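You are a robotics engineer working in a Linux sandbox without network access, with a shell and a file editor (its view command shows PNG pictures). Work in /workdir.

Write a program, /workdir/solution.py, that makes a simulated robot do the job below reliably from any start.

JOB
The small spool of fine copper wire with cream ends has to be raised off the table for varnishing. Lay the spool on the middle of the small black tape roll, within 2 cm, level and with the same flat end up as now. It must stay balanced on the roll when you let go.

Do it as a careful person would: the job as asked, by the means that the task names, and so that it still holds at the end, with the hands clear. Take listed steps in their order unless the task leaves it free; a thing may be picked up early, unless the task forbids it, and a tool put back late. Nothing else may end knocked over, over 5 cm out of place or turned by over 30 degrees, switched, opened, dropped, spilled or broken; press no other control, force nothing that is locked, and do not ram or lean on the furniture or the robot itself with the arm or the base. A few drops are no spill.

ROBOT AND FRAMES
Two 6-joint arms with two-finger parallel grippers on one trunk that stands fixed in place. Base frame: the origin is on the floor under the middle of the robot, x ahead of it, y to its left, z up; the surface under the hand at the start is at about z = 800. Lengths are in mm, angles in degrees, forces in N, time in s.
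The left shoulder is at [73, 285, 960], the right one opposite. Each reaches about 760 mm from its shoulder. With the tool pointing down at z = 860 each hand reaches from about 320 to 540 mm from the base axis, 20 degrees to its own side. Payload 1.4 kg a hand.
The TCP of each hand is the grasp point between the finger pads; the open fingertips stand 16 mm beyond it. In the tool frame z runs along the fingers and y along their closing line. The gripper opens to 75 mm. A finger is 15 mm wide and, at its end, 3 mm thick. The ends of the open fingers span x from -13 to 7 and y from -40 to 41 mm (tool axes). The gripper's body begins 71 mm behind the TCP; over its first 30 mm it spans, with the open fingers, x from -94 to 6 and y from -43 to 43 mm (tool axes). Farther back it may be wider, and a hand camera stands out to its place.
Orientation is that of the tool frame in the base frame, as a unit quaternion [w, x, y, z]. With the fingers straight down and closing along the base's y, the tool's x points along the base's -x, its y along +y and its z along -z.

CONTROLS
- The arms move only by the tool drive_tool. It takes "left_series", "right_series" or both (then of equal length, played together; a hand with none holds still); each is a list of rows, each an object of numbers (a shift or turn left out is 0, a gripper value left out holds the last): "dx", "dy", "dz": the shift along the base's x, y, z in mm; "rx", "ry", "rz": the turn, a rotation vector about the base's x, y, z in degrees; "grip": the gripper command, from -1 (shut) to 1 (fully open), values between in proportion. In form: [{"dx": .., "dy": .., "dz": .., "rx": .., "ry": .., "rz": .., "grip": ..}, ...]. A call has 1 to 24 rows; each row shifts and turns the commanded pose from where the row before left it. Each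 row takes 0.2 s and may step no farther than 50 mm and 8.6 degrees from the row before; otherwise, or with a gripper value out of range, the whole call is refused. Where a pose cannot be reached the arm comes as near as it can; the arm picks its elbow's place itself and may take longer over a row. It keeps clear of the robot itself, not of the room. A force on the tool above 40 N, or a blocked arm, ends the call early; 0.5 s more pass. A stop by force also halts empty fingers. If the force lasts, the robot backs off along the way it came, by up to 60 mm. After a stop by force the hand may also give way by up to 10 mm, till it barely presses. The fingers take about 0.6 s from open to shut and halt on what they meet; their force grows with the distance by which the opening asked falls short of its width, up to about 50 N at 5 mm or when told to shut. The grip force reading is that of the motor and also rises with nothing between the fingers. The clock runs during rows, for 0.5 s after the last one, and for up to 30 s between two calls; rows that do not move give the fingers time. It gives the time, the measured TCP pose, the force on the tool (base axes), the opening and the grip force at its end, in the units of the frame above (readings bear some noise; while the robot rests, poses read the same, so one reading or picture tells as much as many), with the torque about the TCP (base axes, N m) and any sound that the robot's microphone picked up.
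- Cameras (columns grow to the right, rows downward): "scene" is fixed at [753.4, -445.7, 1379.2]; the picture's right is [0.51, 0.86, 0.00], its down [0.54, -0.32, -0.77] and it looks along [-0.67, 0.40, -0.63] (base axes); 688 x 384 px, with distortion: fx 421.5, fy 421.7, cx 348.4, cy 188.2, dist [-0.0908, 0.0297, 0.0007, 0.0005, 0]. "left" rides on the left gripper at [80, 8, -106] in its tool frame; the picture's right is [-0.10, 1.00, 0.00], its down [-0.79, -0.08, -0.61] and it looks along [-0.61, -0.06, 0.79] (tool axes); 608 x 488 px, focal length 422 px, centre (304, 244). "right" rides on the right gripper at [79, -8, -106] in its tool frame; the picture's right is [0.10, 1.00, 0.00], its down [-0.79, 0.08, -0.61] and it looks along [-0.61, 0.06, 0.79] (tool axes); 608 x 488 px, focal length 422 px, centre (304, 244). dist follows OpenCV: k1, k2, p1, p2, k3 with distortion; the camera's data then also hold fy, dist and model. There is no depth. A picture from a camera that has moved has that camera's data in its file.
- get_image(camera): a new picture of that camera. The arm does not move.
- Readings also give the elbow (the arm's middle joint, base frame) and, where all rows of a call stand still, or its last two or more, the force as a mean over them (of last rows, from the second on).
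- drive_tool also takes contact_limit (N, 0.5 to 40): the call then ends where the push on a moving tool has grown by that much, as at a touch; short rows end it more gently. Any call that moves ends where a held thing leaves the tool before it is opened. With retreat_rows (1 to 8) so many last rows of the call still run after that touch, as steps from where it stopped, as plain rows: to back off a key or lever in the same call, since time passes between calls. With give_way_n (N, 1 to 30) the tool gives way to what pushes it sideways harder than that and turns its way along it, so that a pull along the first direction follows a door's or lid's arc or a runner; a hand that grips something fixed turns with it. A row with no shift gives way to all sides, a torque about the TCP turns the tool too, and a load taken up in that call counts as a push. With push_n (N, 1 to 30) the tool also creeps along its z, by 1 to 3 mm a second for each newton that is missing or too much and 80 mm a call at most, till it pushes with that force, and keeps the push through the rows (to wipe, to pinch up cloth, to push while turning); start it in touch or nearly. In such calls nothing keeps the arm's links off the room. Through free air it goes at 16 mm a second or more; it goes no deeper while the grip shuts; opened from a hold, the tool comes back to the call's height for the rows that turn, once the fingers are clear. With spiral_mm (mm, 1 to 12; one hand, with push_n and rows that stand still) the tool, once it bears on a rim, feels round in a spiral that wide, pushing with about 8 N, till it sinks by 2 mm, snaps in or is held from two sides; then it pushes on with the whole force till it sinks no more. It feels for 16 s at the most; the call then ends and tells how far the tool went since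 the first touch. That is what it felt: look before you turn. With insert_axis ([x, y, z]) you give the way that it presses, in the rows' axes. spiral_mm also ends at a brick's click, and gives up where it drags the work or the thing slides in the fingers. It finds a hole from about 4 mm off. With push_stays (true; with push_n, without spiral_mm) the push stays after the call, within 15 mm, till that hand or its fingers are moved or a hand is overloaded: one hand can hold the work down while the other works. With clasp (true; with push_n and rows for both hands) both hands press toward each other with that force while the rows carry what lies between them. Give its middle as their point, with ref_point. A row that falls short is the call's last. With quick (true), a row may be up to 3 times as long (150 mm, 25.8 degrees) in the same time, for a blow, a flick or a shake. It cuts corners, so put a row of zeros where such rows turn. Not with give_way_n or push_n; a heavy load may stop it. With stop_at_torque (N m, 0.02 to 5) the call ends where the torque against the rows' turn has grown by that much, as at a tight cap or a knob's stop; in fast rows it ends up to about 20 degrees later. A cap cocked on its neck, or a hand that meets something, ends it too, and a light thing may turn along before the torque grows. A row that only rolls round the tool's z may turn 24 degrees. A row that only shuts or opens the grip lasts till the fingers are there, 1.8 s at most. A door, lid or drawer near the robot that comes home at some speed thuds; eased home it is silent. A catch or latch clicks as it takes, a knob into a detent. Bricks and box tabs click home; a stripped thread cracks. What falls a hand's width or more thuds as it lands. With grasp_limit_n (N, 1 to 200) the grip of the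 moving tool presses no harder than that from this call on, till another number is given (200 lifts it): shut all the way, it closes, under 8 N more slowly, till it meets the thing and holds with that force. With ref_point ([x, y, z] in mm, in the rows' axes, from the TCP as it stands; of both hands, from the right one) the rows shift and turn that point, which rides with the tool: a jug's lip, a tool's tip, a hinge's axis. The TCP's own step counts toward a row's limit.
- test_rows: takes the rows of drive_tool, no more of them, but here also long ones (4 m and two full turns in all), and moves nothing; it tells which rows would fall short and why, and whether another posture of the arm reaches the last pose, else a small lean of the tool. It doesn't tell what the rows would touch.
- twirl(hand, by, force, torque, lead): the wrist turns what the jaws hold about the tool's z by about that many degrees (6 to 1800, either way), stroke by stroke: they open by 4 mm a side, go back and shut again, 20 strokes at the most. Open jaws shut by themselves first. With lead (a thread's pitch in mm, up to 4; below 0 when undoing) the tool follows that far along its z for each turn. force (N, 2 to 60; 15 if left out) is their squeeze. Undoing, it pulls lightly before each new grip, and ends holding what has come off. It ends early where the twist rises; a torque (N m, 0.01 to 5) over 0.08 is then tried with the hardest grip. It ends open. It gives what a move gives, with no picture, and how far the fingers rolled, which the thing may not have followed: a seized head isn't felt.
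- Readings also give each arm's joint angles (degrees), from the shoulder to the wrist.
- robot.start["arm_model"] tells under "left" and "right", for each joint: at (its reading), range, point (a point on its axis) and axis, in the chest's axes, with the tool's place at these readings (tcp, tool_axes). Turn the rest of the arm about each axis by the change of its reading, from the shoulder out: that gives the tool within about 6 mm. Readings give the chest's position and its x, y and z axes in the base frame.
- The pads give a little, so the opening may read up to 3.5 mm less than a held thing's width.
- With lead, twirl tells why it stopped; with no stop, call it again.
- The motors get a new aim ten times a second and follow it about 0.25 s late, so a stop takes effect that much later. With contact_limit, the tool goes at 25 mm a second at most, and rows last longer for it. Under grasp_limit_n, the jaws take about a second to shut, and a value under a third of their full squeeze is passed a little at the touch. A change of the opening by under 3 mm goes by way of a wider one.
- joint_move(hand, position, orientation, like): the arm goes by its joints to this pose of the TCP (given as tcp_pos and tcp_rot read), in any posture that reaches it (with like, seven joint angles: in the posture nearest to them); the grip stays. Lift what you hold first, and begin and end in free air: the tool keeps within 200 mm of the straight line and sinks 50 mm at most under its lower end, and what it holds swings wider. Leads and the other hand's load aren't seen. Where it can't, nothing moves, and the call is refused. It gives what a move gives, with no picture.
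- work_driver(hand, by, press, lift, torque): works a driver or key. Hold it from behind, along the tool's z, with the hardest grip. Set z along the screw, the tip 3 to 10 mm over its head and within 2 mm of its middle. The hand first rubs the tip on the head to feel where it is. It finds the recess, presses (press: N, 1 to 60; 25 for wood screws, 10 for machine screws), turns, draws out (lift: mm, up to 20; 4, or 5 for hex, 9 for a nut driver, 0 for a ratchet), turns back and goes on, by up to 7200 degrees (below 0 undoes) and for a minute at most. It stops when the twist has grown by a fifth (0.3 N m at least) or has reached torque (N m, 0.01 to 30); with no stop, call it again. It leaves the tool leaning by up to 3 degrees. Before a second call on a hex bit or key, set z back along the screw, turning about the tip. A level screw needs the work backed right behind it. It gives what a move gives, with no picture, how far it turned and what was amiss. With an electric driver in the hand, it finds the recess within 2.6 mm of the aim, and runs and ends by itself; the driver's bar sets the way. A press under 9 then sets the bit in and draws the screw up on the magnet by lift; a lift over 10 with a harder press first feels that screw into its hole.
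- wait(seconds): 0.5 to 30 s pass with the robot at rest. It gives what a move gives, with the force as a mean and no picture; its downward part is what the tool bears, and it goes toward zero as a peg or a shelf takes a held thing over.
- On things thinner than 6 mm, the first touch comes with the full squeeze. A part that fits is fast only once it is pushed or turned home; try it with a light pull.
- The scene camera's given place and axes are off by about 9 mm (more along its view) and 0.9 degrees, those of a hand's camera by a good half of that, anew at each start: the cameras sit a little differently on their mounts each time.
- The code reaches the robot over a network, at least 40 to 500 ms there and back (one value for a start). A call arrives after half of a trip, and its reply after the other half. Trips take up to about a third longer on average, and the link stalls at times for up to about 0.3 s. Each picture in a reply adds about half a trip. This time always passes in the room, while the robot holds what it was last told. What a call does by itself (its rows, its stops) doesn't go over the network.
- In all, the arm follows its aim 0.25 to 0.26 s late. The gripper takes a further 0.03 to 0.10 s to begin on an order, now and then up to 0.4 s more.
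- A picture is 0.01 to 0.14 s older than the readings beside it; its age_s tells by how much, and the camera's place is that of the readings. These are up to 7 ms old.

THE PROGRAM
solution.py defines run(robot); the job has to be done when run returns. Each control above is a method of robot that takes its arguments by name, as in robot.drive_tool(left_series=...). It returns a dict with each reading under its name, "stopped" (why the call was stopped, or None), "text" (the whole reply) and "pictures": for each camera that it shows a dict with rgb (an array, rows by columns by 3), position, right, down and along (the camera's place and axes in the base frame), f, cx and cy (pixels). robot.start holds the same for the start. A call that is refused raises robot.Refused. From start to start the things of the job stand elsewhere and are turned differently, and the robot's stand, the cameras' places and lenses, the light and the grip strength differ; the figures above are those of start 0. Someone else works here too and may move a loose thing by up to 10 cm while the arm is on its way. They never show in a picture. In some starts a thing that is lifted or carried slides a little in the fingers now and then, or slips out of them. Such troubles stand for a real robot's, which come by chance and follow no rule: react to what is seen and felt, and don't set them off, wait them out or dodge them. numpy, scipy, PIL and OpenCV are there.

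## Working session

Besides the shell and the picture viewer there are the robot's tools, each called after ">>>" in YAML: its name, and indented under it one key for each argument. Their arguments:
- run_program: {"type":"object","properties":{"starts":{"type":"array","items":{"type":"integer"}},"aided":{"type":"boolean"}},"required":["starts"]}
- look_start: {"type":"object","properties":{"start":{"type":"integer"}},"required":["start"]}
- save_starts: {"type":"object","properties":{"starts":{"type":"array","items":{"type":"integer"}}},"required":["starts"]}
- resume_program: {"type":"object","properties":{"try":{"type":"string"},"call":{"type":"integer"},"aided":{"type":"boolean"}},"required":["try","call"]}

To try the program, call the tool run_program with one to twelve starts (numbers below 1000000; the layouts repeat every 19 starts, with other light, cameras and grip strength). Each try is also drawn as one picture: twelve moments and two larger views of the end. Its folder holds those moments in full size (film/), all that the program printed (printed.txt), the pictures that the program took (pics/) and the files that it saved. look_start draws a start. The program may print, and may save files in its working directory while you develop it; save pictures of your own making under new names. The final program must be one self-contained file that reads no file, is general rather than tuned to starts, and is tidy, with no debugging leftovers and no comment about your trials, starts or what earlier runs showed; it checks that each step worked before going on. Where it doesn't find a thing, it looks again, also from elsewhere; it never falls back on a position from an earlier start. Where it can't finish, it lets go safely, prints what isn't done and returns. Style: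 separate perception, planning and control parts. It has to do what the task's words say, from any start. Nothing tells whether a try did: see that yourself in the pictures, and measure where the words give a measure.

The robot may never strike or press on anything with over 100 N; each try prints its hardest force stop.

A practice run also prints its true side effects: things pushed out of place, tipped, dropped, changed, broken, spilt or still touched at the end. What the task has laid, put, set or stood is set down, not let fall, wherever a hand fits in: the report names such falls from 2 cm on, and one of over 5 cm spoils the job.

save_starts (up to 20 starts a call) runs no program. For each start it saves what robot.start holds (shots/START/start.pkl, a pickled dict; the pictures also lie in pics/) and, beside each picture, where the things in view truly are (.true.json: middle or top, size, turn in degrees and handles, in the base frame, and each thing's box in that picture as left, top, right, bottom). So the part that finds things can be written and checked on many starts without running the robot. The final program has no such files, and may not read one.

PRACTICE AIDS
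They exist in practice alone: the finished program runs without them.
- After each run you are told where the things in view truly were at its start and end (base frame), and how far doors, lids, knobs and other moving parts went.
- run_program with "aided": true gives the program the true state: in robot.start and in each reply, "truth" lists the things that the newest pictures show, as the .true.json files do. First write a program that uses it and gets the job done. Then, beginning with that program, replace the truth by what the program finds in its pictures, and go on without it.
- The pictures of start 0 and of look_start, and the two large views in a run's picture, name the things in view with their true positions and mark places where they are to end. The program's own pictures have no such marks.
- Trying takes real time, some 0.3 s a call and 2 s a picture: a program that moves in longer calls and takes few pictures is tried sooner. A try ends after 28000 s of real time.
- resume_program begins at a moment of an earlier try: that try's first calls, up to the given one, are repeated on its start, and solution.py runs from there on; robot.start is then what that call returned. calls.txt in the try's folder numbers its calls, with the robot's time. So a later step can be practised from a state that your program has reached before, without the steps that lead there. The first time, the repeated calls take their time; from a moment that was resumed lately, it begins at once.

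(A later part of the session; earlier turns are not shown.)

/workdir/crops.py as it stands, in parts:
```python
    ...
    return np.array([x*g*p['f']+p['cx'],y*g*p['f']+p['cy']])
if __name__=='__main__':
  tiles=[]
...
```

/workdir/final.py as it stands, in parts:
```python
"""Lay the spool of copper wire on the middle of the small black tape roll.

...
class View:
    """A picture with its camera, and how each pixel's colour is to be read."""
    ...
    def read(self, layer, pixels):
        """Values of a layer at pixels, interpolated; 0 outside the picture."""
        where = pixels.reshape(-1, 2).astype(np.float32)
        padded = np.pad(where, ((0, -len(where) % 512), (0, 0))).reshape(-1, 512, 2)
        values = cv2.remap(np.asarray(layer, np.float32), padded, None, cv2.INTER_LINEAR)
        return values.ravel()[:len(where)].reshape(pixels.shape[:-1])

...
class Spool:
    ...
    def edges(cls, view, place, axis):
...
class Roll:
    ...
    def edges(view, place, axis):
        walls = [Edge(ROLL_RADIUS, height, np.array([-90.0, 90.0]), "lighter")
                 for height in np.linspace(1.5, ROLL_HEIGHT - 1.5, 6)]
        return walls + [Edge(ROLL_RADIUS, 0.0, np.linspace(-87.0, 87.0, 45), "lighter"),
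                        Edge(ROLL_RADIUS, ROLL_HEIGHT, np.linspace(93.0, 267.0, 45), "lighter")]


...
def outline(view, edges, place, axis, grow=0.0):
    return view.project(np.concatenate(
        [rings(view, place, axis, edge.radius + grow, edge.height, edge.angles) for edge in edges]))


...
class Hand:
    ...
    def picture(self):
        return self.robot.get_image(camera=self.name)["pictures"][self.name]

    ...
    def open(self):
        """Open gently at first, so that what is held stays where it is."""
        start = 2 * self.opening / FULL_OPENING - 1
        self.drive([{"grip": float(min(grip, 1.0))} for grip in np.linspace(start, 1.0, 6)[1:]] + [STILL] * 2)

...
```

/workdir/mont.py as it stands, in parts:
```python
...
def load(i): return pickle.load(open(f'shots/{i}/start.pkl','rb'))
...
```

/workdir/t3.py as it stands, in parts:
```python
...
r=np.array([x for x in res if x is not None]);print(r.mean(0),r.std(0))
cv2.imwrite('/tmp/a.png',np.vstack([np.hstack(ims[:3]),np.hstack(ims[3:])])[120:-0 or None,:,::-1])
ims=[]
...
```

```bash
cd /workdir; head -64 runs/007_start0/printed.txt | cut -c1-170
cat > show.py <<'E'
import sys,pickle,numpy as np,cv2
exec(open('/workdir/final.py').read())
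def getview(L,rec):
    k,name,pos,axes,clear=rec[:5]
    pic=list(L[k][2]['pictures'].values())[0];v=View(pic,pos,axes)
    v.clear=np.unpackbits(clear)[:v.clear.size].reshape(v.clear.shape).astype(np.float32);return v,pic
TH={'spool':Spool,'tape roll':Roll}
if __name__=='__main__':
    d=sys.argv[1];ks=list(map(int,sys.argv[2].split(',')));crop=len(sys.argv)>3
    L,LOC=pickle.load(open(f'runs/{d}/log.pkl','rb'));ims=[]
    for k in ks:
        z=2 if crop else 1
        im=cv2.resize(list(L[k][2]['pictures'].values())[0]['rgb'],None,fx=z,fy=z,interpolation=cv2.INTER_CUBIC)
        for rec in LOC:
            if rec[0]!=k or rec[-1] is None: continue
            v,pic=getview(L,rec);p,a=rec[-1][:2];P=outline(v,TH[rec[1]].edges(v,p,a),p,a)
            for u in P[v.read(v.clear,P)>.5][::2]: cv2.circle(im,tuple(np.round((u+.5)*z-.5).astype(int).tolist()),1,(0,255,0) if rec[1]=='spool' else (255,0,0),-1)
        im=im[20:680,340:880].copy() if crop else cv2.resize(im,(456,366),interpolation=cv2.INTER_AREA)
        cv2.putText(im,str(k),(5,20),0,.7,(255,0,0),2);ims.append(im)
    n=3
    while len(ims)%n and len(ims)>n: ims.append(ims[0]*0)
    cv2.imwrite('/tmp/a.png',np.vstack([np.hstack(ims[i:i+n]) for i in range(0,len(ims),n)])[...,::-1])
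E
python3 show.py 007_start0 28,30,45 c
```

```text
> survey
    {'spool': array([325., -34., 800.]), 'tape roll': array([ 446., -235.,  800.])}
#1 t6.4 l d[-53.2 227.4  -3.5] -> [223.0, 239.1, 979.4] F[2.3, -1.4, 1.5] w74.9 S[328.0, -32.0, 813.0] t0 R[443.0, -229.0, 807.0]  
#2 t8.1 r d[115.1  43.5 -51.6] -> [381.7, -245.7, 934.0] F[-2.5, -1.4, 0.8] w75.0 S[328.0, -32.0, 813.0] t0 R[443.0, -229.0, 807.0]  
   #3 tape roll: [ 442.5 -224.2  794.1] axis [ 3.5 -1.7] like 1.00 sup 1.00
#4 t12.4 r d[-102.6  165.6   -4. ] -> [280.3, -81.7, 926.7] F[-2.0, -4.0, -1.4] w75.0 S[328.0, -32.0, 813.0] t0 R[443.0, -229.0, 807.0]  
   #5 spool: [331.9 -32.6 795.6] axis [-2.2 -3.1] like 0.85 sup 0.90
> choose_rotation
   yaw off 0 pitch 20
> pick_up
> straddle
> choose_rotation
   yaw off 0 pitch 20
#10 t15.5 r d[ 30.4  26.1 -59.1] -> [310.7, -53.6, 870.1] F[2.6, 3.6, 1.1] w75.0 S[328.0, -32.0, 813.0] t0 R[443.0, -229.0, 807.0]  
   #11 spool: [329.4 -37.7 794.2] axis [ 0.2 -0. ] like 0.89 sup 0.75
#12 t17.7 r d[  9.8   7.  -26.8] -> [316.9, -48.7, 841.2] F[-3.2, -2.2, 0.5] w75.0 S[328.0, -32.0, 813.0] t0 R[443.0, -229.0, 807.0]  
   #13 spool: [329.  -37.7 796.1] axis [1.  0.5] like 1.00 sup 0.70
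#14 t19.1 r d[3.8 2.6 4.3] -> [322.0, -44.8, 845.3] F[-2.1, 0.5, 0.2] w75.0 S[328.0, -32.0, 813.0] t0 R[443.0, -229.0, 807.0]  
   #15 spool: [329.3 -37.9 796.8] axis [ 0.2 -0. ] like 0.98 sup 0.68
#16 t21.1 r d[  4.8   4.2 -23.9] -> [325.3, -42.5, 821.8] F[-2.0, -1.5, 0.5] w75.0 S[328.0, -32.0, 813.0] t0 R[443.0, -229.0, 807.0]  
   #17 spool: [330.1 -36.1 797.1] axis [-0.4 -0. ] like 0.91 sup 0.63
#18 t22.4 r d[ 1.9  3.8 -0.1] -> [328.0, -38.6, 821.9] F[-3.7, -4.2, 0.9] w75.0 S[328.0, -32.0, 813.0] t0 R[443.0, -229.0, 807.0]  
   #19 spool: [328.9 -35.6 797.6] axis [-0.   0.1] like 0.90 sup 0.63
#20 t24.8 r d[0. 0. 0.] -> [329.1, -37.7, 822.6] F[-1.94, -1.78, 0.52] w53.1 S[329.0, -33.0, 813.0] t0 R[443.0, -229.0, 807.0]  
   #21 spool: [332.5 -35.2 795.9] axis [-0.6 -0.6] like 1.00 sup 0.68
#22 t26.9 r d[ 0.   0.  41.9] -> [324.9, -41.6, 850.5] F[-0.7, -0.5, -3.9] w53.1 S[325.0, -38.0, 840.0] t2 R[443.0, -229.0, 807.0]  
#23 t27.9 r d[ 4.2  3.9 14. ] -> [329.0, -37.4, 864.8] F[0.2, 0.1, -3.3] w53.1 S[329.0, -33.0, 854.0] t2 R[443.0, -229.0, 807.0]  
   #24 spool: [331.1 -35.3 838.2] axis [0.8 0.9] like 1.00 sup 0.68
   grip [ 5.5 -0.2 26.2] [-19.1   0.5 -54. ] mount [ 5.3 -0.7 -3.6] lean [-3.3 -0.5  0.1]
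> carry
#25 t32.4 r d[ 118.5 -191.6    1.3] -> [446.3, -224.8, 873.8] F[-4.6, 0.4, -2.6] w53.1 S[445.0, -223.0, 865.0] t0 R[443.0, -229.0, 807.0]  
> line_up
   #26 spool: [ 449.8 -224.6  847.7] axis [-1.2 -0.1] like 0.82 sup 0.69
   #26 tape roll: [ 441.5 -232.3  798.9] axis [0.4 0.1] like 1.00 sup 0.98
#27 t34.0 r d[-7.8 -7.7 -6.7] -> [442.2, -231.4, 869.1] F[3.3, 1.3, -0.5] w53.1 S[441.0, -230.0, 860.0] t0 R[443.0, -229.0, 807.0]  
   #28 spool: [ 445.1 -232.6  844. ] axis [-1.6  1.6] like 0.87 sup 0.62
   #28 tape roll: [ 441.4 -232.5  799.6] axis [ 0.2 -0. ] like 1.00 sup 0.96
#29 t36.0 r d[ -3.   -0.7 -17.4] -> [438.8, -232.8, 854.1] F[0.3, 0.3, 0.7] w53.1 S[437.0, -231.0, 845.0] t2 R[443.0, -229.0, 807.0]  
   #30 spool: [ 441.3 -232.3  827.9] axis [ 1.  -1.4] like 0.87 sup 0.67
   #30 tape roll: [ 441.1 -232.2  800.5] axis [0.  0.1] like 1.00 sup 1.00
> touch_down
#31 t37.9 r d[ 0.   0.  -2.5] -> [439.1, -233.1, 850.7] F[-0.88, 0.48, 0.44] w53.1 S[437.0, -231.0, 842.0] t2 R[443.0, -229.0, 807.0]  
#32 t39.0 r d[ 0.   0.  -2.5] -> [438.6, -233.0, 848.9] F[0.73, 0.58, 0.56] w53.1 S[437.0, -231.0, 840.0] t2 R[443.0, -229.0, 807.0]  
#33 t40.2 r d[ 0.   0.  -2.5] -> [438.4, -233.3, 846.7] F[-0.96, 0.42, 0.46] w53.1 S[437.0, -232.0, 838.0] t2 R[443.0, -229.0, 807.0]  
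#34 t41.4 r d[ 0.   0.  -2.5] -> [438.2, -233.3, 844.1] F[-0.51, 0.4, 0.51] w53.1 S[437.0, -232.0, 835.0] t2 R[443.0, -229.0, 807.0]  
#35 t42.5 r d[ 0.   0.  -2.5] -> [438.8, -233.2, 842.2] F[-0.09, 0.75, 0.46] w53.1 S[437.0, -232.0, 833.0] t2 R[443.0, -229.0, 807.0]  
#36 t43.7 r d[ 0.   0.  -2.5] -> [438.7, -233.2, 839.1] F[-0.71, 0.38, 0.07] w53.1 S[437.0, -232.0, 830.0] t2 R[443.0, -229.0, 807.0]  
#37 t44.9 r d[ 0.   0.  -2.5] -> [439.1, -233.3, 837.5] F[-1.57, 0.26, 0.92] w53.1 S[438.0, -232.0, 829.0] t2 R[443.0, -229.0, 808.0]  
#38 t46.0 r d[ 0.   0.  -2.5] -> [439.6, -233.3, 837.4] F[-2.27, -0.08, 2.34] w53.1 S[438.0, -232.0, 829.0] t2 R[443.0, -229.0, 808.0]  
#39 t47.2 r d[ 0.   0.  -2.5] -> [439.8, -233.4, 837.2] F[-2.74, 0.62, 3.02] w53.1 S[438.0, -232.0, 829.0] t2 R[444.0, -229.0, 808.0]  
#40 t48.3 r d[ 0.   0.  -2.5] -> [440.8, -233.3, 837.2] F[-1.33, 0.39, 3.58] w53.1 S[440.0, -232.0, 829.0] t2 R[445.0, -229.0, 808.0]  
#41 t49.5 r d[ 0.   0.  -2.5] -> [442.2, -232.9, 836.9] F[-1.58, 0.5, 5.3] w53.1 S[441.0, -231.0, 828.0] t2 R[446.0, -229.0, 808.0]  
> let_go
#42 t51.7 r d[0. 0. 0.] -> [442.4, -232.5, 830.5] F[-0.97, 0.13, 2.12] w75.0 S[441.0, -231.0, 828.0] t0 R[447.0, -229.0, 807.0]  
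#43 t53.6 r d[-16.1  -4.7  47.1] -> [422.9, -238.1, 865.5] F[-0.7, 0.1, -3.0] w75.0 S[441.0, -231.0, 828.0] t0 R[447.0, -229.0, 807.0]  
> check_result
   #45 spool: [ 443.4 -233.4  811.3] axis [-0.6 -0.1] like 0.86 sup 0.77
#46 t57.0 r d[ 0.   0.  64.5] -> [423.7, -238.1, 931.1] F[-1.1, -0.2, -2.6] w75.0 S[441.0, -231.0, 828.0] t0 R[447.0, -229.0, 807.0]  
Done: the spool lies on the tape roll, 2.6 mm off the roll's middle, 10.7 mm up, tilted 0.6 degrees.
```

View /tmp/a.png

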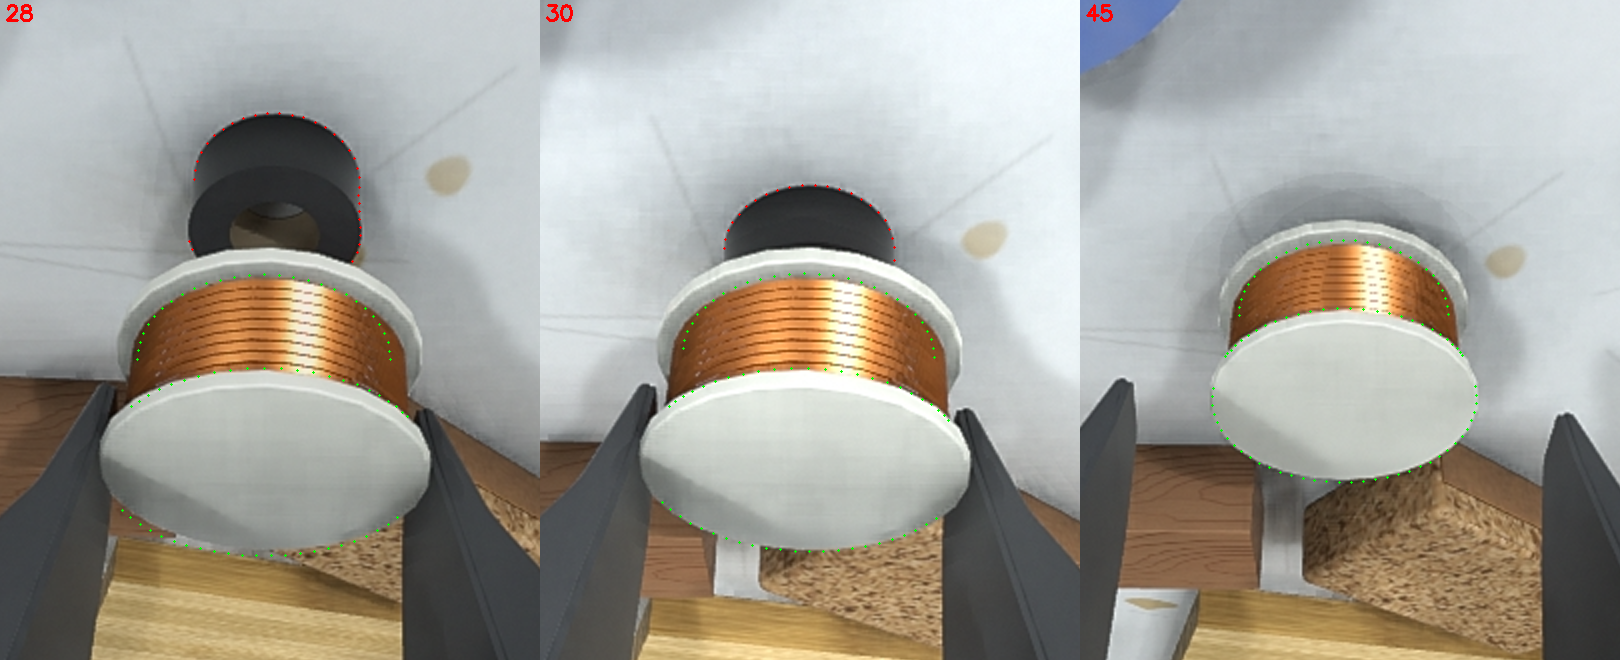

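```bash
cd /workdir; cat build.sh; wc -l src/*.py; cat src/a_head.py; cat src/b_perc.py
```

```text
cd /workdir; cat src/a_head.py src/b_perc.py src/c_plan.py src/d_ctrl.py src/e_job.py > final.py
if [ "$1" = final ]; then cp final.py solution.py; else cat final.py src/z_dev.py $1 > solution.py; fi
python3 -c "import ast;ast.parse(open('solution.py').read())"
   77 src/a_head.py
  335 src/b_perc.py
   89 src/c_plan.py
  150 src/d_ctrl.py
  340 src/e_job.py
   65 src/x_exp.py
   49 src/z_dev.py
 1105 total
"""Lay the spool of copper wire on the middle of the small black tape roll.

The scene camera tells roughly where things are. The camera on the working
hand then measures them against the fingers, so that the errors of the arm's
readings drop out. Lengths are in mm and angles in degrees, in the base frame;
the place of a thing is the middle of its underside.
"""
from dataclasses import dataclass

import cv2
import numpy as np
from scipy.spatial.transform import Rotation

TABLE_Z = 800.0
UP = np.array([0.0, 0.0, 1.0])

SPOOL_RADIUS, SPOOL_HEIGHT = 26.9, 26.0
WINDING_RADIUS, FLANGE = 23.0, 1.5
ROLL_RADIUS, ROLL_HEIGHT, ROLL_HOLE = 17.2, 15.0, 8.8

# The gripper, in the tool frame. A finger is given for the +y side, fully open.
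FULL_OPENING = 75.0
FINGER_OUTLINE = np.array([[-19.0, 37.5, 0.5], [-11.0, 37.5, 9.5], [-6.3, 37.5, 14.7],
                           [3.8, 37.5, 14.8], [4.0, 39.5, 15.8], [4.0, 40.9, 14.5],
                           [4.0, 43.0, 2.5], [4.0, 45.1, -9.5], [4.0, 50.8, -24.0]])
FINGER_ROOT = np.array([[6.0, 37.5, -71.0], [6.0, 74.0, -71.0], [-94.0, 37.5, -71.0]])
GRIPPER_BODY = np.array([[x, y, z] for x in (-94.0, 6.0) for y in (-85.0, 85.0) for z in (-63.0, -95.0)])
GRIP_POINT = np.array([-4.0, 0.0, 0.0])  # where the middle of the spool's top is held


class Trouble(Exception):
    """A step did not work; the job looks again and starts over."""


def unit(vector):
    return vector / np.maximum(np.linalg.norm(vector, axis=-1, keepdims=True), 1e-9)


def flat(vector):
    """The horizontal part of a vector."""
    return np.asarray(vector) * [1.0, 1.0, 0.0]


def apart(a, b):
    """Horizontal distance between two places."""
    return np.linalg.norm(flat(a) - flat(b), axis=-1)


def at_height(place, z):
    return np.array([place[0], place[1], z], float)


def heading(degrees):
    """Horizontal unit vector(s) at that angle from the base's x."""
    angle = np.radians(degrees)
    return np.stack([np.cos(angle), np.sin(angle), np.zeros_like(angle)], axis=-1)


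def turn_between(a, b):
    """The shortest rotation that takes direction a to direction b."""
    axis = np.cross(a, b)
    return Rotation.from_rotvec(unit(axis) * np.arctan2(np.linalg.norm(axis), np.dot(a, b)))


def ramp(value, low, high):
    """0 at low, 1 at high, linear between them and constant beyond."""
    return np.clip((value - low) / (high - low), 0.0, 1.0)


def grid(xs, ys, zs):
    return np.stack(np.meshgrid(xs, ys, zs, indexing="ij"), axis=-1).reshape(-1, 3).astype(float)


def grid_around(place, reach, step, heights=(0.0,)):
    offsets = np.arange(-reach, reach + step / 2, step)
    return place + grid(offsets, offsets, heights)


# =============================================================================
# Perception
# =============================================================================

class View:
    """A picture with its camera, and how each pixel's colour is to be read."""

    def __init__(self, picture, position=None, axes=None):
        self.position = np.array(picture["position"] if position is None else position, float)
        if axes is None:
            axes = [picture["right"], picture["down"], picture["along"]]
        self.axes = np.array(axes, float)
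        self.focal = np.array([picture["f"], picture.get("fy", picture["f"])])
        self.centre = np.array([picture["cx"], picture["cy"]])
        self.distortion = np.array(picture.get("dist", np.zeros(5)), float)

        rgb = cv2.GaussianBlur(np.asarray(picture["rgb"], np.float32), (0, 0), 0.6)
        brightness = rgb.mean(axis=2)
        table_colour = np.median(rgb[brightness >= np.percentile(brightness, 70)], axis=0)
        colour = (rgb + 4.0) / (table_colour + 4.0)
        red, green, blue = np.log(colour).transpose(2, 0, 1)
        tint = np.hypot(red - green, green - blue)

        self.light = np.log(colour.mean(axis=2))
        self.warmth = red - blue
        self.copper = (ramp(red - green, 0.15, 0.5) * ramp(green - blue, 0.08, 0.35)
                       * ramp(red - green - 0.35 * (green - blue), 0.0, 0.15))
        self.pale = ramp(self.light, -1.3, -0.9) * ramp(tint, 0.3, 0.17)
        self.black = ramp(self.light, -0.15, -0.45) * ramp(tint, 0.4, 0.22)
        self.bare = (self.light > -0.8) & (tint < 0.11)
        self.clear = np.ones(brightness.shape, np.float32)

    def project(self, points):
        """Pixels of points in the base frame."""
        local = (points - self.position) @ self.axes.T
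        xy = np.clip(local[..., :2] / np.maximum(local[..., 2:], 1.0), -1.5, 1.5)
        if self.distortion.any():
            k1, k2, p1, p2, k3 = self.distortion
            x, y = xy[..., :1], xy[..., 1:]
            r2 = x * x + y * y
            xy = xy * (1 + r2 * (k1 + r2 * (k2 + r2 * k3)) + 2 * (p1 * y + p2 * x)) + r2 * [p2, p1]
        return xy * self.focal + self.centre

    def read(self, layer, pixels):
        """Values of a layer at pixels, interpolated; 0 outside the picture."""
        where = pixels.reshape(-1, 2).astype(np.float32)
        padded = np.pad(where, ((0, -len(where) % 512), (0, 0))).reshape(-1, 512, 2)
        values = cv2.remap(np.asarray(layer, np.float32), padded, None, cv2.INTER_LINEAR)
        return values.ravel()[:len(where)].reshape(pixels.shape[:-1])

    def hide(self, points, margin=3):
        """Mark what lies behind the convex body with these corners as not seen."""
        hull = cv2.convexHull(np.round(self.project(points)).astype(np.int32))
        cv2.fillConvexPoly(self.clear, hull, 0.0)
        cv2.polylines(self.clear, [hull], True, 0.0, 2 * margin)


def rings(view, places, axis, radius, height, angles):
    """Points round upright things at these places; angle 0 faces the camera."""
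    toward = view.position - places
    front = unit(toward - np.multiply.outer(toward @ axis, axis))[..., None, :]
    side = np.cross(axis, front)
    angles = np.radians(angles)[:, None]
    radius, height = (np.asarray(value, float)[..., None] for value in (radius, height))
    return (places[..., None, :] + height * axis
            + radius * (np.cos(angles) * front + np.sin(angles) * side))


def spool_corners(view, spool):
    return np.concatenate([rings(view, spool.place, spool.axis, SPOOL_RADIUS, height, around(24))
                           for height in (0.0, SPOOL_HEIGHT)])


def seen_mean(values, seen, least):
    """Mean over the seen samples; too few of them draw it toward 0."""
    return (values * seen).sum(-1) / np.maximum(seen.sum(-1), least * seen.shape[-1])


def around(count):
    return np.linspace(-180.0, 180.0, count, endpoint=False)


@dataclass
class Edge:
    """An arc of a thing's outline, and the change of colour going outward over it."""
    radius: float
    height: float
    angles: np.ndarray
    change: str


class Spool:
    """The look of the spool: a pale disc over a band of copper."""
    name = "spool"
    radius, height = SPOOL_RADIUS, SPOOL_HEIGHT
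    least_likeness, plain_likeness, least_support = 0.35, 0.4, 0.45

    @staticmethod
    def winding_depth(view, places, axis, angles):
        """How far down the upper flange hides the winding at these angles."""
        toward = unit(view.position - places - SPOOL_HEIGHT * axis) @ axis
        slope = toward / np.sqrt(np.maximum(1 - toward ** 2, 1e-6))
        angles = np.radians(angles)
        overhang = (np.sqrt(SPOOL_RADIUS ** 2 - (WINDING_RADIUS * np.sin(angles)) ** 2)
                    - WINDING_RADIUS * np.cos(angles))
        return np.multiply.outer(slope, overhang)

    @classmethod
    def likeness(cls, view, places, axis):
        def pixels(radius, height, angles):
            return view.project(rings(view, places, axis, radius, height, angles))

        def mean(values, where, least):
            return seen_mean(values, view.read(view.clear, where), least)

        front = np.linspace(-42.0, 42.0, 9)
        shown = np.maximum(SPOOL_HEIGHT - 2 * FLANGE - cls.winding_depth(view, places, axis, front), 0)
        band = pixels(WINDING_RADIUS, FLANGE + shown / 2, front)
        foot = pixels(SPOOL_RADIUS + 3, 0.0, np.linspace(-90.0, 90.0, 9))
        inner = pixels(SPOOL_RADIUS - 3, SPOOL_HEIGHT, around(20))
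        outer = pixels(SPOOL_RADIUS + 3, SPOOL_HEIGHT, around(20))
        step = (np.abs(view.read(view.light, inner) - view.read(view.light, outer))
                + np.abs(view.read(view.warmth, inner) - view.read(view.warmth, outer)))
        return (np.sqrt(mean(view.read(view.copper, band), band, 0.6))
                * mean(view.read(view.pale, inner), inner, 0.5) ** 2
                * (1 - mean(view.read(view.copper, foot), foot, 0.3)) ** 2
                * (0.4 + 0.6 * mean(ramp(step, 0.02, 0.15), outer, 0.5)))

    @classmethod
    def edges(cls, view, place, axis):
        front = np.linspace(-84.0, 84.0, 57)
        shown = SPOOL_HEIGHT - 2 * FLANGE - cls.winding_depth(view, place, axis, front)
        band = front[shown > 5.0]
        rim = np.degrees(np.arcsin(np.sin(np.radians(band)) * WINDING_RADIUS / SPOOL_RADIUS))
        return [Edge(SPOOL_RADIUS, SPOOL_HEIGHT, np.linspace(75.0, 285.0, 71), "any"),
                Edge(SPOOL_RADIUS, SPOOL_HEIGHT - FLANGE, rim, "warmer"),
                Edge(WINDING_RADIUS, FLANGE, band, "cooler")]


class Roll:
    """The look of the small tape roll: a black ring with a brown core, on the pale table."""
    name = "tape roll"
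    radius, height = ROLL_RADIUS, ROLL_HEIGHT
    least_likeness, plain_likeness, least_support = 0.45, 0.75, 0.6

    @staticmethod
    def likeness(view, places, axis):
        angles = around(20) + 9.0
        near = np.abs(angles) < 90

        def pixels(radius, height, angles=angles):
            return view.project(rings(view, places, axis, radius, height, angles))

        inner = pixels(ROLL_RADIUS - 3, np.where(near, 1.0, ROLL_HEIGHT))
        outer = pixels(ROLL_RADIUS + 4, np.where(near, 0.0, ROLL_HEIGHT))
        contrast = ramp(view.read(view.light, outer) - view.read(view.light, inner),
                        0.08, np.where(near, 0.8, 0.45))
        border = contrast * view.read(view.black, inner) * (0.6 + 0.4 * view.read(view.pale, outer))
        border = seen_mean(border, view.read(view.clear, inner) * view.read(view.clear, outer), 0.4)

        top = pixels((ROLL_RADIUS + ROLL_HOLE) / 2, ROLL_HEIGHT)
        top_seen = view.read(view.clear, top)
        not_black = seen_mean(1 - view.read(view.black, top), top_seen, 0.3)
        core = pixels(ROLL_HOLE - 1, ROLL_HEIGHT - 4, np.linspace(140.0, 220.0, 5))
        browner = view.read(view.warmth, core).mean(-1) - seen_mean(view.read(view.warmth, top), top_seen, 0.1)
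        no_core = ramp(browner, 0.15, 0.03) * view.read(view.clear, core).min(-1)
        return border * (1 - not_black) * (1 - 0.4 * no_core)

    @staticmethod
    def edges(view, place, axis):
        walls = [Edge(ROLL_RADIUS, height, np.array([-90.0, 90.0]), "lighter")
                 for height in np.linspace(1.5, ROLL_HEIGHT - 1.5, 6)]
        return walls + [Edge(ROLL_RADIUS, 0.0, np.linspace(-87.0, 87.0, 45), "lighter"),
                        Edge(ROLL_RADIUS, ROLL_HEIGHT, np.linspace(93.0, 267.0, 45), "lighter")]


@dataclass
class Sighting:
    """Where a thing was seen, and how sure that is."""
    place: np.ndarray
    axis: np.ndarray
    likeness: float
    support: float = 0.0

    @property
    def tilt(self):
        return np.degrees(np.arccos(np.clip(self.axis[2], -1.0, 1.0)))


def search(view, thing, places, axis=UP, count=1):
    """The few separate places among these where the picture looks most like the thing."""
    middles = view.project(places + thing.height / 2 * axis)
    places = places[view.read(np.ones_like(view.clear), middles) > 0.5]
    if not len(places):
        return []
    scores = np.concatenate([thing.likeness(view, part, axis)
                             for part in np.array_split(places, 1 + len(places) // 20000)])
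    found = []
    for _ in range(count):
        best = places[np.argmax(scores)]
        scores = np.where(apart(places, best) < 2 * thing.radius, -1.0, scores)
        finer = grid_around(best, 4.0, 1.0, (-4.0, 0.0, 4.0))
        finer_scores = thing.likeness(view, finer, axis) - 0.002 * np.abs(finer - best).sum(1)
        found.append(Sighting(finer[np.argmax(finer_scores)], axis, finer_scores.max()))
    return sorted(found, key=lambda sighting: -sighting.likeness)


def outline(view, edges, place, axis, grow=0.0):
    return view.project(np.concatenate(
        [rings(view, place, axis, edge.radius + grow, edge.height, edge.angles) for edge in edges]))


def find_edge_points(view, edges, place, axis, reach):
    """For each outline point, the strongest fitting edge within reach pixels across it."""
    points = outline(view, edges, place, axis)
    turned = [Edge(edge.radius, edge.height, edge.angles + 1.0, edge.change) for edge in edges]
    across = unit(outline(view, turned, place, axis) - points)[:, ::-1] * [1.0, -1.0]
    across *= np.sign(((outline(view, edges, place, axis, 1.0) - points) * across).sum(1))[:, None]

    offsets = np.arange(-reach, reach + 0.1, 0.25)
    lines = points[:, None] + offsets[:, None] * across[:, None]
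    light, warmth = (view.read(layer, lines + across[:, None]) - view.read(layer, lines - across[:, None])
                     for layer in (np.exp(view.light), np.tanh(view.warmth / 2)))
    responses = {"any": np.hypot(light, 4 * warmth) / 0.05, "lighter": light / 0.12,
                 "warmer": warmth / 0.15, "cooler": -warmth / 0.15}
    changes = np.concatenate([[edge.change] * len(edge.angles) for edge in edges])
    response = np.array([responses[change][i] for i, change in enumerate(changes)])
    response *= view.read(view.clear, lines) > 0.99
    best = np.argmax(response * (1 - 0.3 * (offsets / reach) ** 2), axis=1)
    strength = np.clip(response[np.arange(len(best)), best], 0.0, 1.0)
    seen = view.read(view.clear, points) > 0.99
    return lines[np.arange(len(best)), best], across, strength * seen, seen


def fit_outline(view, thing, rough, tilt_doubt):
    """Refine a sighting's place and axis until the thing's outline lies on the picture's edges."""
    def pose(change):
        return rough.place + change[:3], Rotation.from_rotvec([*change[3:], 0.0], True).apply(rough.axis)

    doubt = np.array([15.0, 15.0, 8.0, tilt_doubt, tilt_doubt])
    change = np.zeros(5)
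    for reach in (7.0, 5.0, 4.0, 3.0, 2.0, 2.0):
        edges = thing.edges(view, *pose(change))
        found, across, strength, seen = find_edge_points(view, edges, *pose(change), reach)

        def misfit(change):
            return ((outline(view, edges, *pose(change)) - found) * across).sum(1)

        for _ in range(4):
            errors = misfit(change)
            slopes = np.stack([misfit(change + 0.1 * step) - errors for step in np.eye(5)], 1) / 0.1
            weights = 0.5 * strength / (1 + (errors / (0.35 * reach)) ** 2)
            change = change - np.linalg.solve(
                slopes.T @ (weights[:, None] * slopes) + np.diag(doubt ** -2.0),
                slopes.T @ (weights * errors) + change / doubt ** 2)
    support = seen_mean(strength * (np.abs(misfit(change)) < 1.2), seen, 0.35)
    place, axis = pose(change)
    return Sighting(place, axis, float(thing.likeness(view, place[None], axis)[0]), float(support))


def locate(view, thing, expected, axis=UP, reach=130.0, tilt_doubt=1.0):
    """Measure a thing near its expected place, else within reach of it. None if it isn't seen."""
    for extent, step in ((12.0, 2.0), (reach, 3.0)):
        places = grid_around(expected, extent, step, (-8.0, 0.0, 8.0))
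        for rough in search(view, thing, places, axis, count=1 if extent <= 12.0 else 3):
            sighting = fit_outline(view, thing, rough, tilt_doubt)
            if sighting.likeness > thing.least_likeness and sighting.support > thing.least_support:
                return sighting
    return None


def finger(outline_points, side, opening):
    """Points of one finger in the tool frame, at this opening."""
    return (outline_points - [0.0, (FULL_OPENING - opening) / 2, 0.0]) * [1.0, side, 1.0]


def measure_mount(view, position, rotation, opening):
    """How far the camera truly sits from its given place on the hand (tool frame).

    That is the shift which lays the outlines of both fingers on the picture's edges.
    Returns None where the fingers don't stand out from what is behind them.
    """
    lengths = np.r_[0.0, np.cumsum(np.linalg.norm(np.diff(FINGER_OUTLINE, axis=0), axis=1))]
    stations = np.linspace(0.0, lengths[-1], 60)
    line = np.stack([np.interp(stations, lengths, column) for column in FINGER_OUTLINE.T], 1)
    points, outward = [], []
    for side in (-1.0, 1.0):
        points.append(position + rotation.apply(finger(line, side, opening)))
        along = unit(np.gradient(view.project(points[-1]), axis=0))
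        outward.append(side * along[:, ::-1] * [1.0, -1.0])
    points, outward = np.concatenate(points), np.concatenate(outward)

    shift, brightness = np.zeros(3), np.exp(view.light)
    for reach, step, gap in ((16.5, 1.5, 3.5), (4.0, 0.5, 1.5), (1.0, 0.2, 1.0)):
        offsets = np.arange(-reach, reach + step / 2, step)
        shifts = shift + grid(offsets, offsets, offsets)
        pixels = view.project(points - rotation.apply(shifts)[:, None])
        contrast = view.read(brightness, pixels + gap * outward) - view.read(brightness, pixels - gap * outward)
        best = np.argmax(np.tanh(np.maximum(contrast, 0.0) / 0.4).mean(1))
        shift = shifts[best]
    on_edges = (contrast[best] > 0.08).reshape(2, -1).mean(1)
    return shift if on_edges.min() > 0.75 else None


class Surroundings:
    """A map of the table round a place on it, from views of one hand's camera."""
    STEP = 4.0

    def __init__(self, place, reach, views):
        self.offsets = np.arange(-reach, reach + 1.0, self.STEP)
        self.corner = place + self.offsets[0]
        self.cells = place + grid(self.offsets, self.offsets, [0.0]).reshape(len(self.offsets), -1, 3)
        self.seen, bare = np.zeros((2, *self.cells.shape[:2]), bool)
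        for view in views:
            pixels = view.project(self.cells)
            seen = (view.read(view.clear, pixels) > 0.5) & (apart(self.cells, view.position) < 380.0)
            self.seen |= seen
            bare |= seen & (view.read(view.bare, pixels) > 0.5)
        speck = cv2.getStructuringElement(cv2.MORPH_ELLIPSE, (5, 5))
        self.taken = cv2.morphologyEx((self.seen & ~bare).astype(np.uint8), cv2.MORPH_OPEN, speck) > 0

    def without(self, *places):
        """Take the spool or the roll at these places off the map."""
        for place in places:
            self.taken &= apart(self.cells, place) > SPOOL_RADIUS + 9.0
        return self

    def clearance(self, points, unseen_is_free=True):
        """Distance from each point to the nearest thing on the table, or to the table's edge."""
        free = ~self.taken & (self.seen | unseen_is_free)
        distance = cv2.distanceTransform(free.astype(np.uint8), cv2.DIST_L2, 5).clip(0, 100) * self.STEP
        index = np.clip(np.round((points - self.corner) / self.STEP).astype(int), 0, len(self.offsets) - 1)
        return distance[index[..., 0], index[..., 1]]
```

```bash
cd /workdir; cat src/c_plan.py; cat src/d_ctrl.py
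```

```text
# =============================================================================
# Planning
# =============================================================================

EASY_REACH, FULL_REACH = 525.0, 630.0  # from the shoulder, with the usual and the steepest pitch
RELAY_BEYOND = 560.0
PARKING = np.array([220.0, 240.0, 980.0])  # of the left hand; the right one's is opposite
FAR_OUT = 340.0
TRAVEL_Z = 930.0
CARRY_HEIGHT = 42.0  # of the spool's underside over the table


def tool_rotation(yaw, pitch):
    """Fingers down and pitched forward toward the yaw's direction, closing level."""
    return Rotation.from_euler("z", yaw, True) * Rotation.from_euler("y", 180.0 - pitch, True)


def reach_needed(hand, *places):
    return max(apart(hand.shoulder, place) for place in places)


def pitch_for(reach):
    """A pitch lets the camera see under the held spool, and more of it gives more reach."""
    return float(np.interp(reach, (EASY_REACH, FULL_REACH), (20.0, 39.0)))


def choose_hand(hands, spool, roll):
    """The hand that takes the spool, and where it leaves it for the other one, if it has to."""
    alone = min(hands, key=lambda hand: reach_needed(hand, spool, roll))
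    first, second = (min(hands, key=lambda hand: reach_needed(hand, place)) for place in (spool, roll))
    if first is not second and reach_needed(alone, spool, roll) > RELAY_BEYOND:
        between = np.array([np.clip(min(spool[0], roll[0]), 380.0, 440.0), 0.0, TABLE_Z])
        if reach_needed(second, between, roll) < reach_needed(alone, spool, roll) - 20.0:
            return first, between
    return alone, None


def lookout(hand, place, pitch):
    """A pose from which the hand's camera sees a place and the table round it."""
    yaw = hand.bearing(place)
    back = np.interp(pitch, (20.0, 39.0), (65.0, 135.0))
    back = min(back, max(reach_needed(hand, place) - 210.0, 20.0))
    return at_height(place, TRAVEL_Z) - back * heading(yaw), tool_rotation(yaw, pitch)


def ranked_yaws(surroundings, place, bearing):
    """Yaws of the tool at a place: first those with room for the fingers and little twist."""
    yaws = bearing + np.arange(-70.0, 71.0, 10.0)
    fingers = grid((-12.0, 0.0, 10.0), (-46.0, -39.0, 39.0, 46.0), [0.0])
    footprints = place + np.stack([Rotation.from_euler("z", yaw, True).apply(fingers) for yaw in yaws])
    crowding = np.maximum(20.0 - surroundings.clearance(footprints), 0.0)
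    return yaws[np.argsort(crowding.max(1) + crowding.mean(1) + 0.15 * np.abs(yaws - bearing))]


def free_spot(surroundings, wanted):
    """The spot near the wanted one where the table was seen to be bare, or None."""
    spots = surroundings.cells.reshape(-1, 3)
    room = surroundings.clearance(spots, unseen_is_free=False)
    cost = apart(spots, wanted) + 3.0 * np.maximum(65.0 - room, 0.0)
    cost[room < SPOOL_RADIUS + 12.0] = np.inf
    return spots[np.argmin(cost)] if np.isfinite(cost.min()) else None


def route(surroundings, hand, start, goal):
    """The corners of a short way from start to goal that passes over nothing but the table."""
    vias = grid_around((start + goal) / 2, 200.0, 20.0)
    reach = apart(vias, hand.shoulder)
    vias = vias[(reach < reach_needed(hand, start, goal) + 1.0) & (reach > 220.0) & (vias[:, 0] > 230.0)]
    if not len(vias):
        return [goal]
    shares = np.linspace(0.0, 1.0, 25)[:, None, None]
    cost = 0.0
    for end in (start, goal):
        crowding = np.maximum(50.0 - surroundings.clearance(end + shares * (vias - end)), 0.0)
        cost = cost + apart(vias, end) * (1.0 + 0.02 * (crowding ** 2).mean(0))
    via = vias[np.argmin(cost)]
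    detour = apart(via, start) + apart(via, goal) - apart(start, goal)
    return [via, goal] if detour > 2.0 else [goal]


def way_in(position, shoulder):
    """Points from far out at the side straight in, bowing round the arm's own shoulder."""
    end = np.sign(shoulder[1]) * PARKING[1]
    ys = np.linspace(position[1], end, int(abs(position[1] - end) / 15.0) + 2)
    bow = 125.0 * np.sqrt(ramp(np.abs(ys - shoulder[1]), 105.0, 30.0))
    xs = np.maximum.accumulate(np.maximum(position[0], shoulder[0] + bow))
    return np.stack([xs, ys, np.full_like(ys, position[2])], axis=1)


# =============================================================================
# Control
# =============================================================================

GRIP_FORCE = 30.0
SPOOL_WIDTHS = (42.0, 60.0)  # openings at which the fingers can be on the spool
STILL = {"dz": 0.0}


def rotation_from(quaternion):
    return Rotation.from_quat(np.roll(quaternion, -1))


def make_row(shift, turn=(0.0, 0.0, 0.0)):
    return dict(zip(("dx", "dy", "dz", "rx", "ry", "rz"), map(float, [*shift, *turn])))


class Hand:
    """One arm with its gripper and camera.

    Positions are as the motors read them, and so are the places that this
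    hand's camera gives; orientations are corrected by the lean that it has seen.
    """

    def __init__(self, robot, name):
        self.robot, self.name = robot, name
        self.side = 1.0 if name == "left" else -1.0
        self.shoulder = np.add(robot.start["chest position"], robot.start["arm_model"][name]["point"][0])
        self.mount = None
        self.arm_lean = Rotation.identity()
        self.note(robot.start)
        self.stood_out = self.side * self.position[1] > FAR_OUT

    def note(self, reply):
        self.position = np.array(reply[f"{self.name}_tcp_pos"], float)
        self.read_rotation = rotation_from(reply[f"{self.name}_tcp_rot"])
        self.opening = reply[f"{self.name}_gripper_width"]
        self.force = np.array(reply.get(f"{self.name}_mean force", reply[f"{self.name}_contact_force"]))

    def bearing(self, place):
        """The direction from the shoulder to a place."""
        return np.degrees(np.arctan2(*(place - self.shoulder)[1::-1]))

    def lean_at(self, position):
        """The turn from the read orientation to the true one. It swings round with the arm."""
        swing = Rotation.from_euler("z", self.bearing(position), True)
        return swing * self.arm_lean * swing.inv()

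    @property
    def rotation(self):
        return self.lean_at(self.position) * self.read_rotation

    def level_on(self, axis):
        """Take this axis, as just seen, to be truly upright."""
        swing = Rotation.from_euler("z", self.bearing(self.position), True)
        self.arm_lean = turn_between(swing.inv().apply(axis), UP) * self.arm_lean

    def in_base(self, tool_points):
        return self.position + self.rotation.apply(tool_points)

    def picture(self):
        return self.robot.get_image(camera=self.name)["pictures"][self.name]

    def view(self, picture):
        """The view of a picture taken where the hand now is, with the gripper masked."""
        lean = self.lean_at(self.position)
        view = View(picture, self.position + lean.apply(picture["position"] - self.position),
                    lean.apply([picture["right"], picture["down"], picture["along"]]))
        if self.mount is None:
            self.mount = measure_mount(view, self.position, self.rotation, self.opening)
        margin = 25
        if self.mount is not None:
            view.position, margin = view.position + self.rotation.apply(self.mount), 3
        for side in (-1.0, 1.0):
            view.hide(self.in_base(finger(np.r_[FINGER_OUTLINE, FINGER_ROOT], side, self.opening)), margin)
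        view.hide(self.in_base(GRIPPER_BODY), margin)
        return view

    def way_to(self, position, rotation):
        """The shift and the turn that take the tool to this pose."""
        if rotation is None:
            return position - self.position, np.zeros(3)
        turn = self.lean_at(position).inv() * rotation * self.read_rotation.inv()
        return position - self.position, turn.as_rotvec(degrees=True)

    def drive(self, rows, **options):
        """Run rows; tells why they were stopped, if they were."""
        for first in range(0, len(rows), 24):
            reply = self.robot.drive_tool(**{f"{self.name}_series": rows[first:first + 24]}, **options)
            self.note(reply)
            if reply["stopped"]:
                return reply["stopped"]
        return None

    def can_reach(self, position, rotation):
        row = make_row(*self.way_to(position, rotation))
        return "fall short" not in self.robot.test_rows(**{f"{self.name}_series": [row]})["text"]

    def move(self, position, rotation=None, step=25.0, **options):
        """Go straight to a pose, easing in and out, by at most step mm a row."""
        shift, turn = self.way_to(position, rotation)
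        count = int(np.ceil(1.5 * max(np.linalg.norm(shift) / step, np.linalg.norm(turn) / 7.0, 0.1)))
        progress = np.linspace(0.0, 1.0, count + 1)
        shares = np.diff(3 * progress ** 2 - 2 * progress ** 3)
        self.run_rows([make_row(share * shift, share * turn) for share in shares], **options)

    def run_rows(self, rows, **options):
        stopped = self.drive(rows, **options)
        if stopped:
            raise Trouble(f"the {self.name} arm was stopped: {stopped}")

    def settle(self, position, rotation=None, within=3.0, step=25.0, **options):
        """Go to a pose and make up for what the soft joints leave undone."""
        for _ in range(3):
            self.move(position, rotation, step, **options)
            miss = np.linalg.norm(position - self.position)
            if miss < within:
                return
            if miss > 20.0:
                raise Trouble(f"the {self.name} arm doesn't get to {np.round(position)}")

    def come_in(self):
        """A hand far out at its side slides in along the bench's edge, past what juts out there."""
        if self.stood_out:
            self.stood_out = False
            way = np.diff(way_in(self.position, self.shoulder), axis=0)
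            self.run_rows([make_row(shift) for shift in way])

    def rise(self, z):
        if self.position[2] < z - 10.0:
            self.move(at_height(self.position, z))

    def park(self):
        self.come_in()
        self.rise(TRAVEL_Z)
        self.move(PARKING * [1.0, self.side, 1.0], tool_rotation(0.0, 0.0), step=35.0)

    def shut(self):
        self.run_rows([{"grip": -1.0}] + [STILL] * 2, grasp_limit_n=GRIP_FORCE)

    def open(self):
        """Open gently at first, so that what is held stays where it is."""
        start = 2 * self.opening / FULL_OPENING - 1
        self.drive([{"grip": float(min(grip, 1.0))} for grip in np.linspace(start, 1.0, 6)[1:]] + [STILL] * 2)

    @property
    def holds_spool(self):
        return SPOOL_WIDTHS[0] < self.opening < SPOOL_WIDTHS[1]
```

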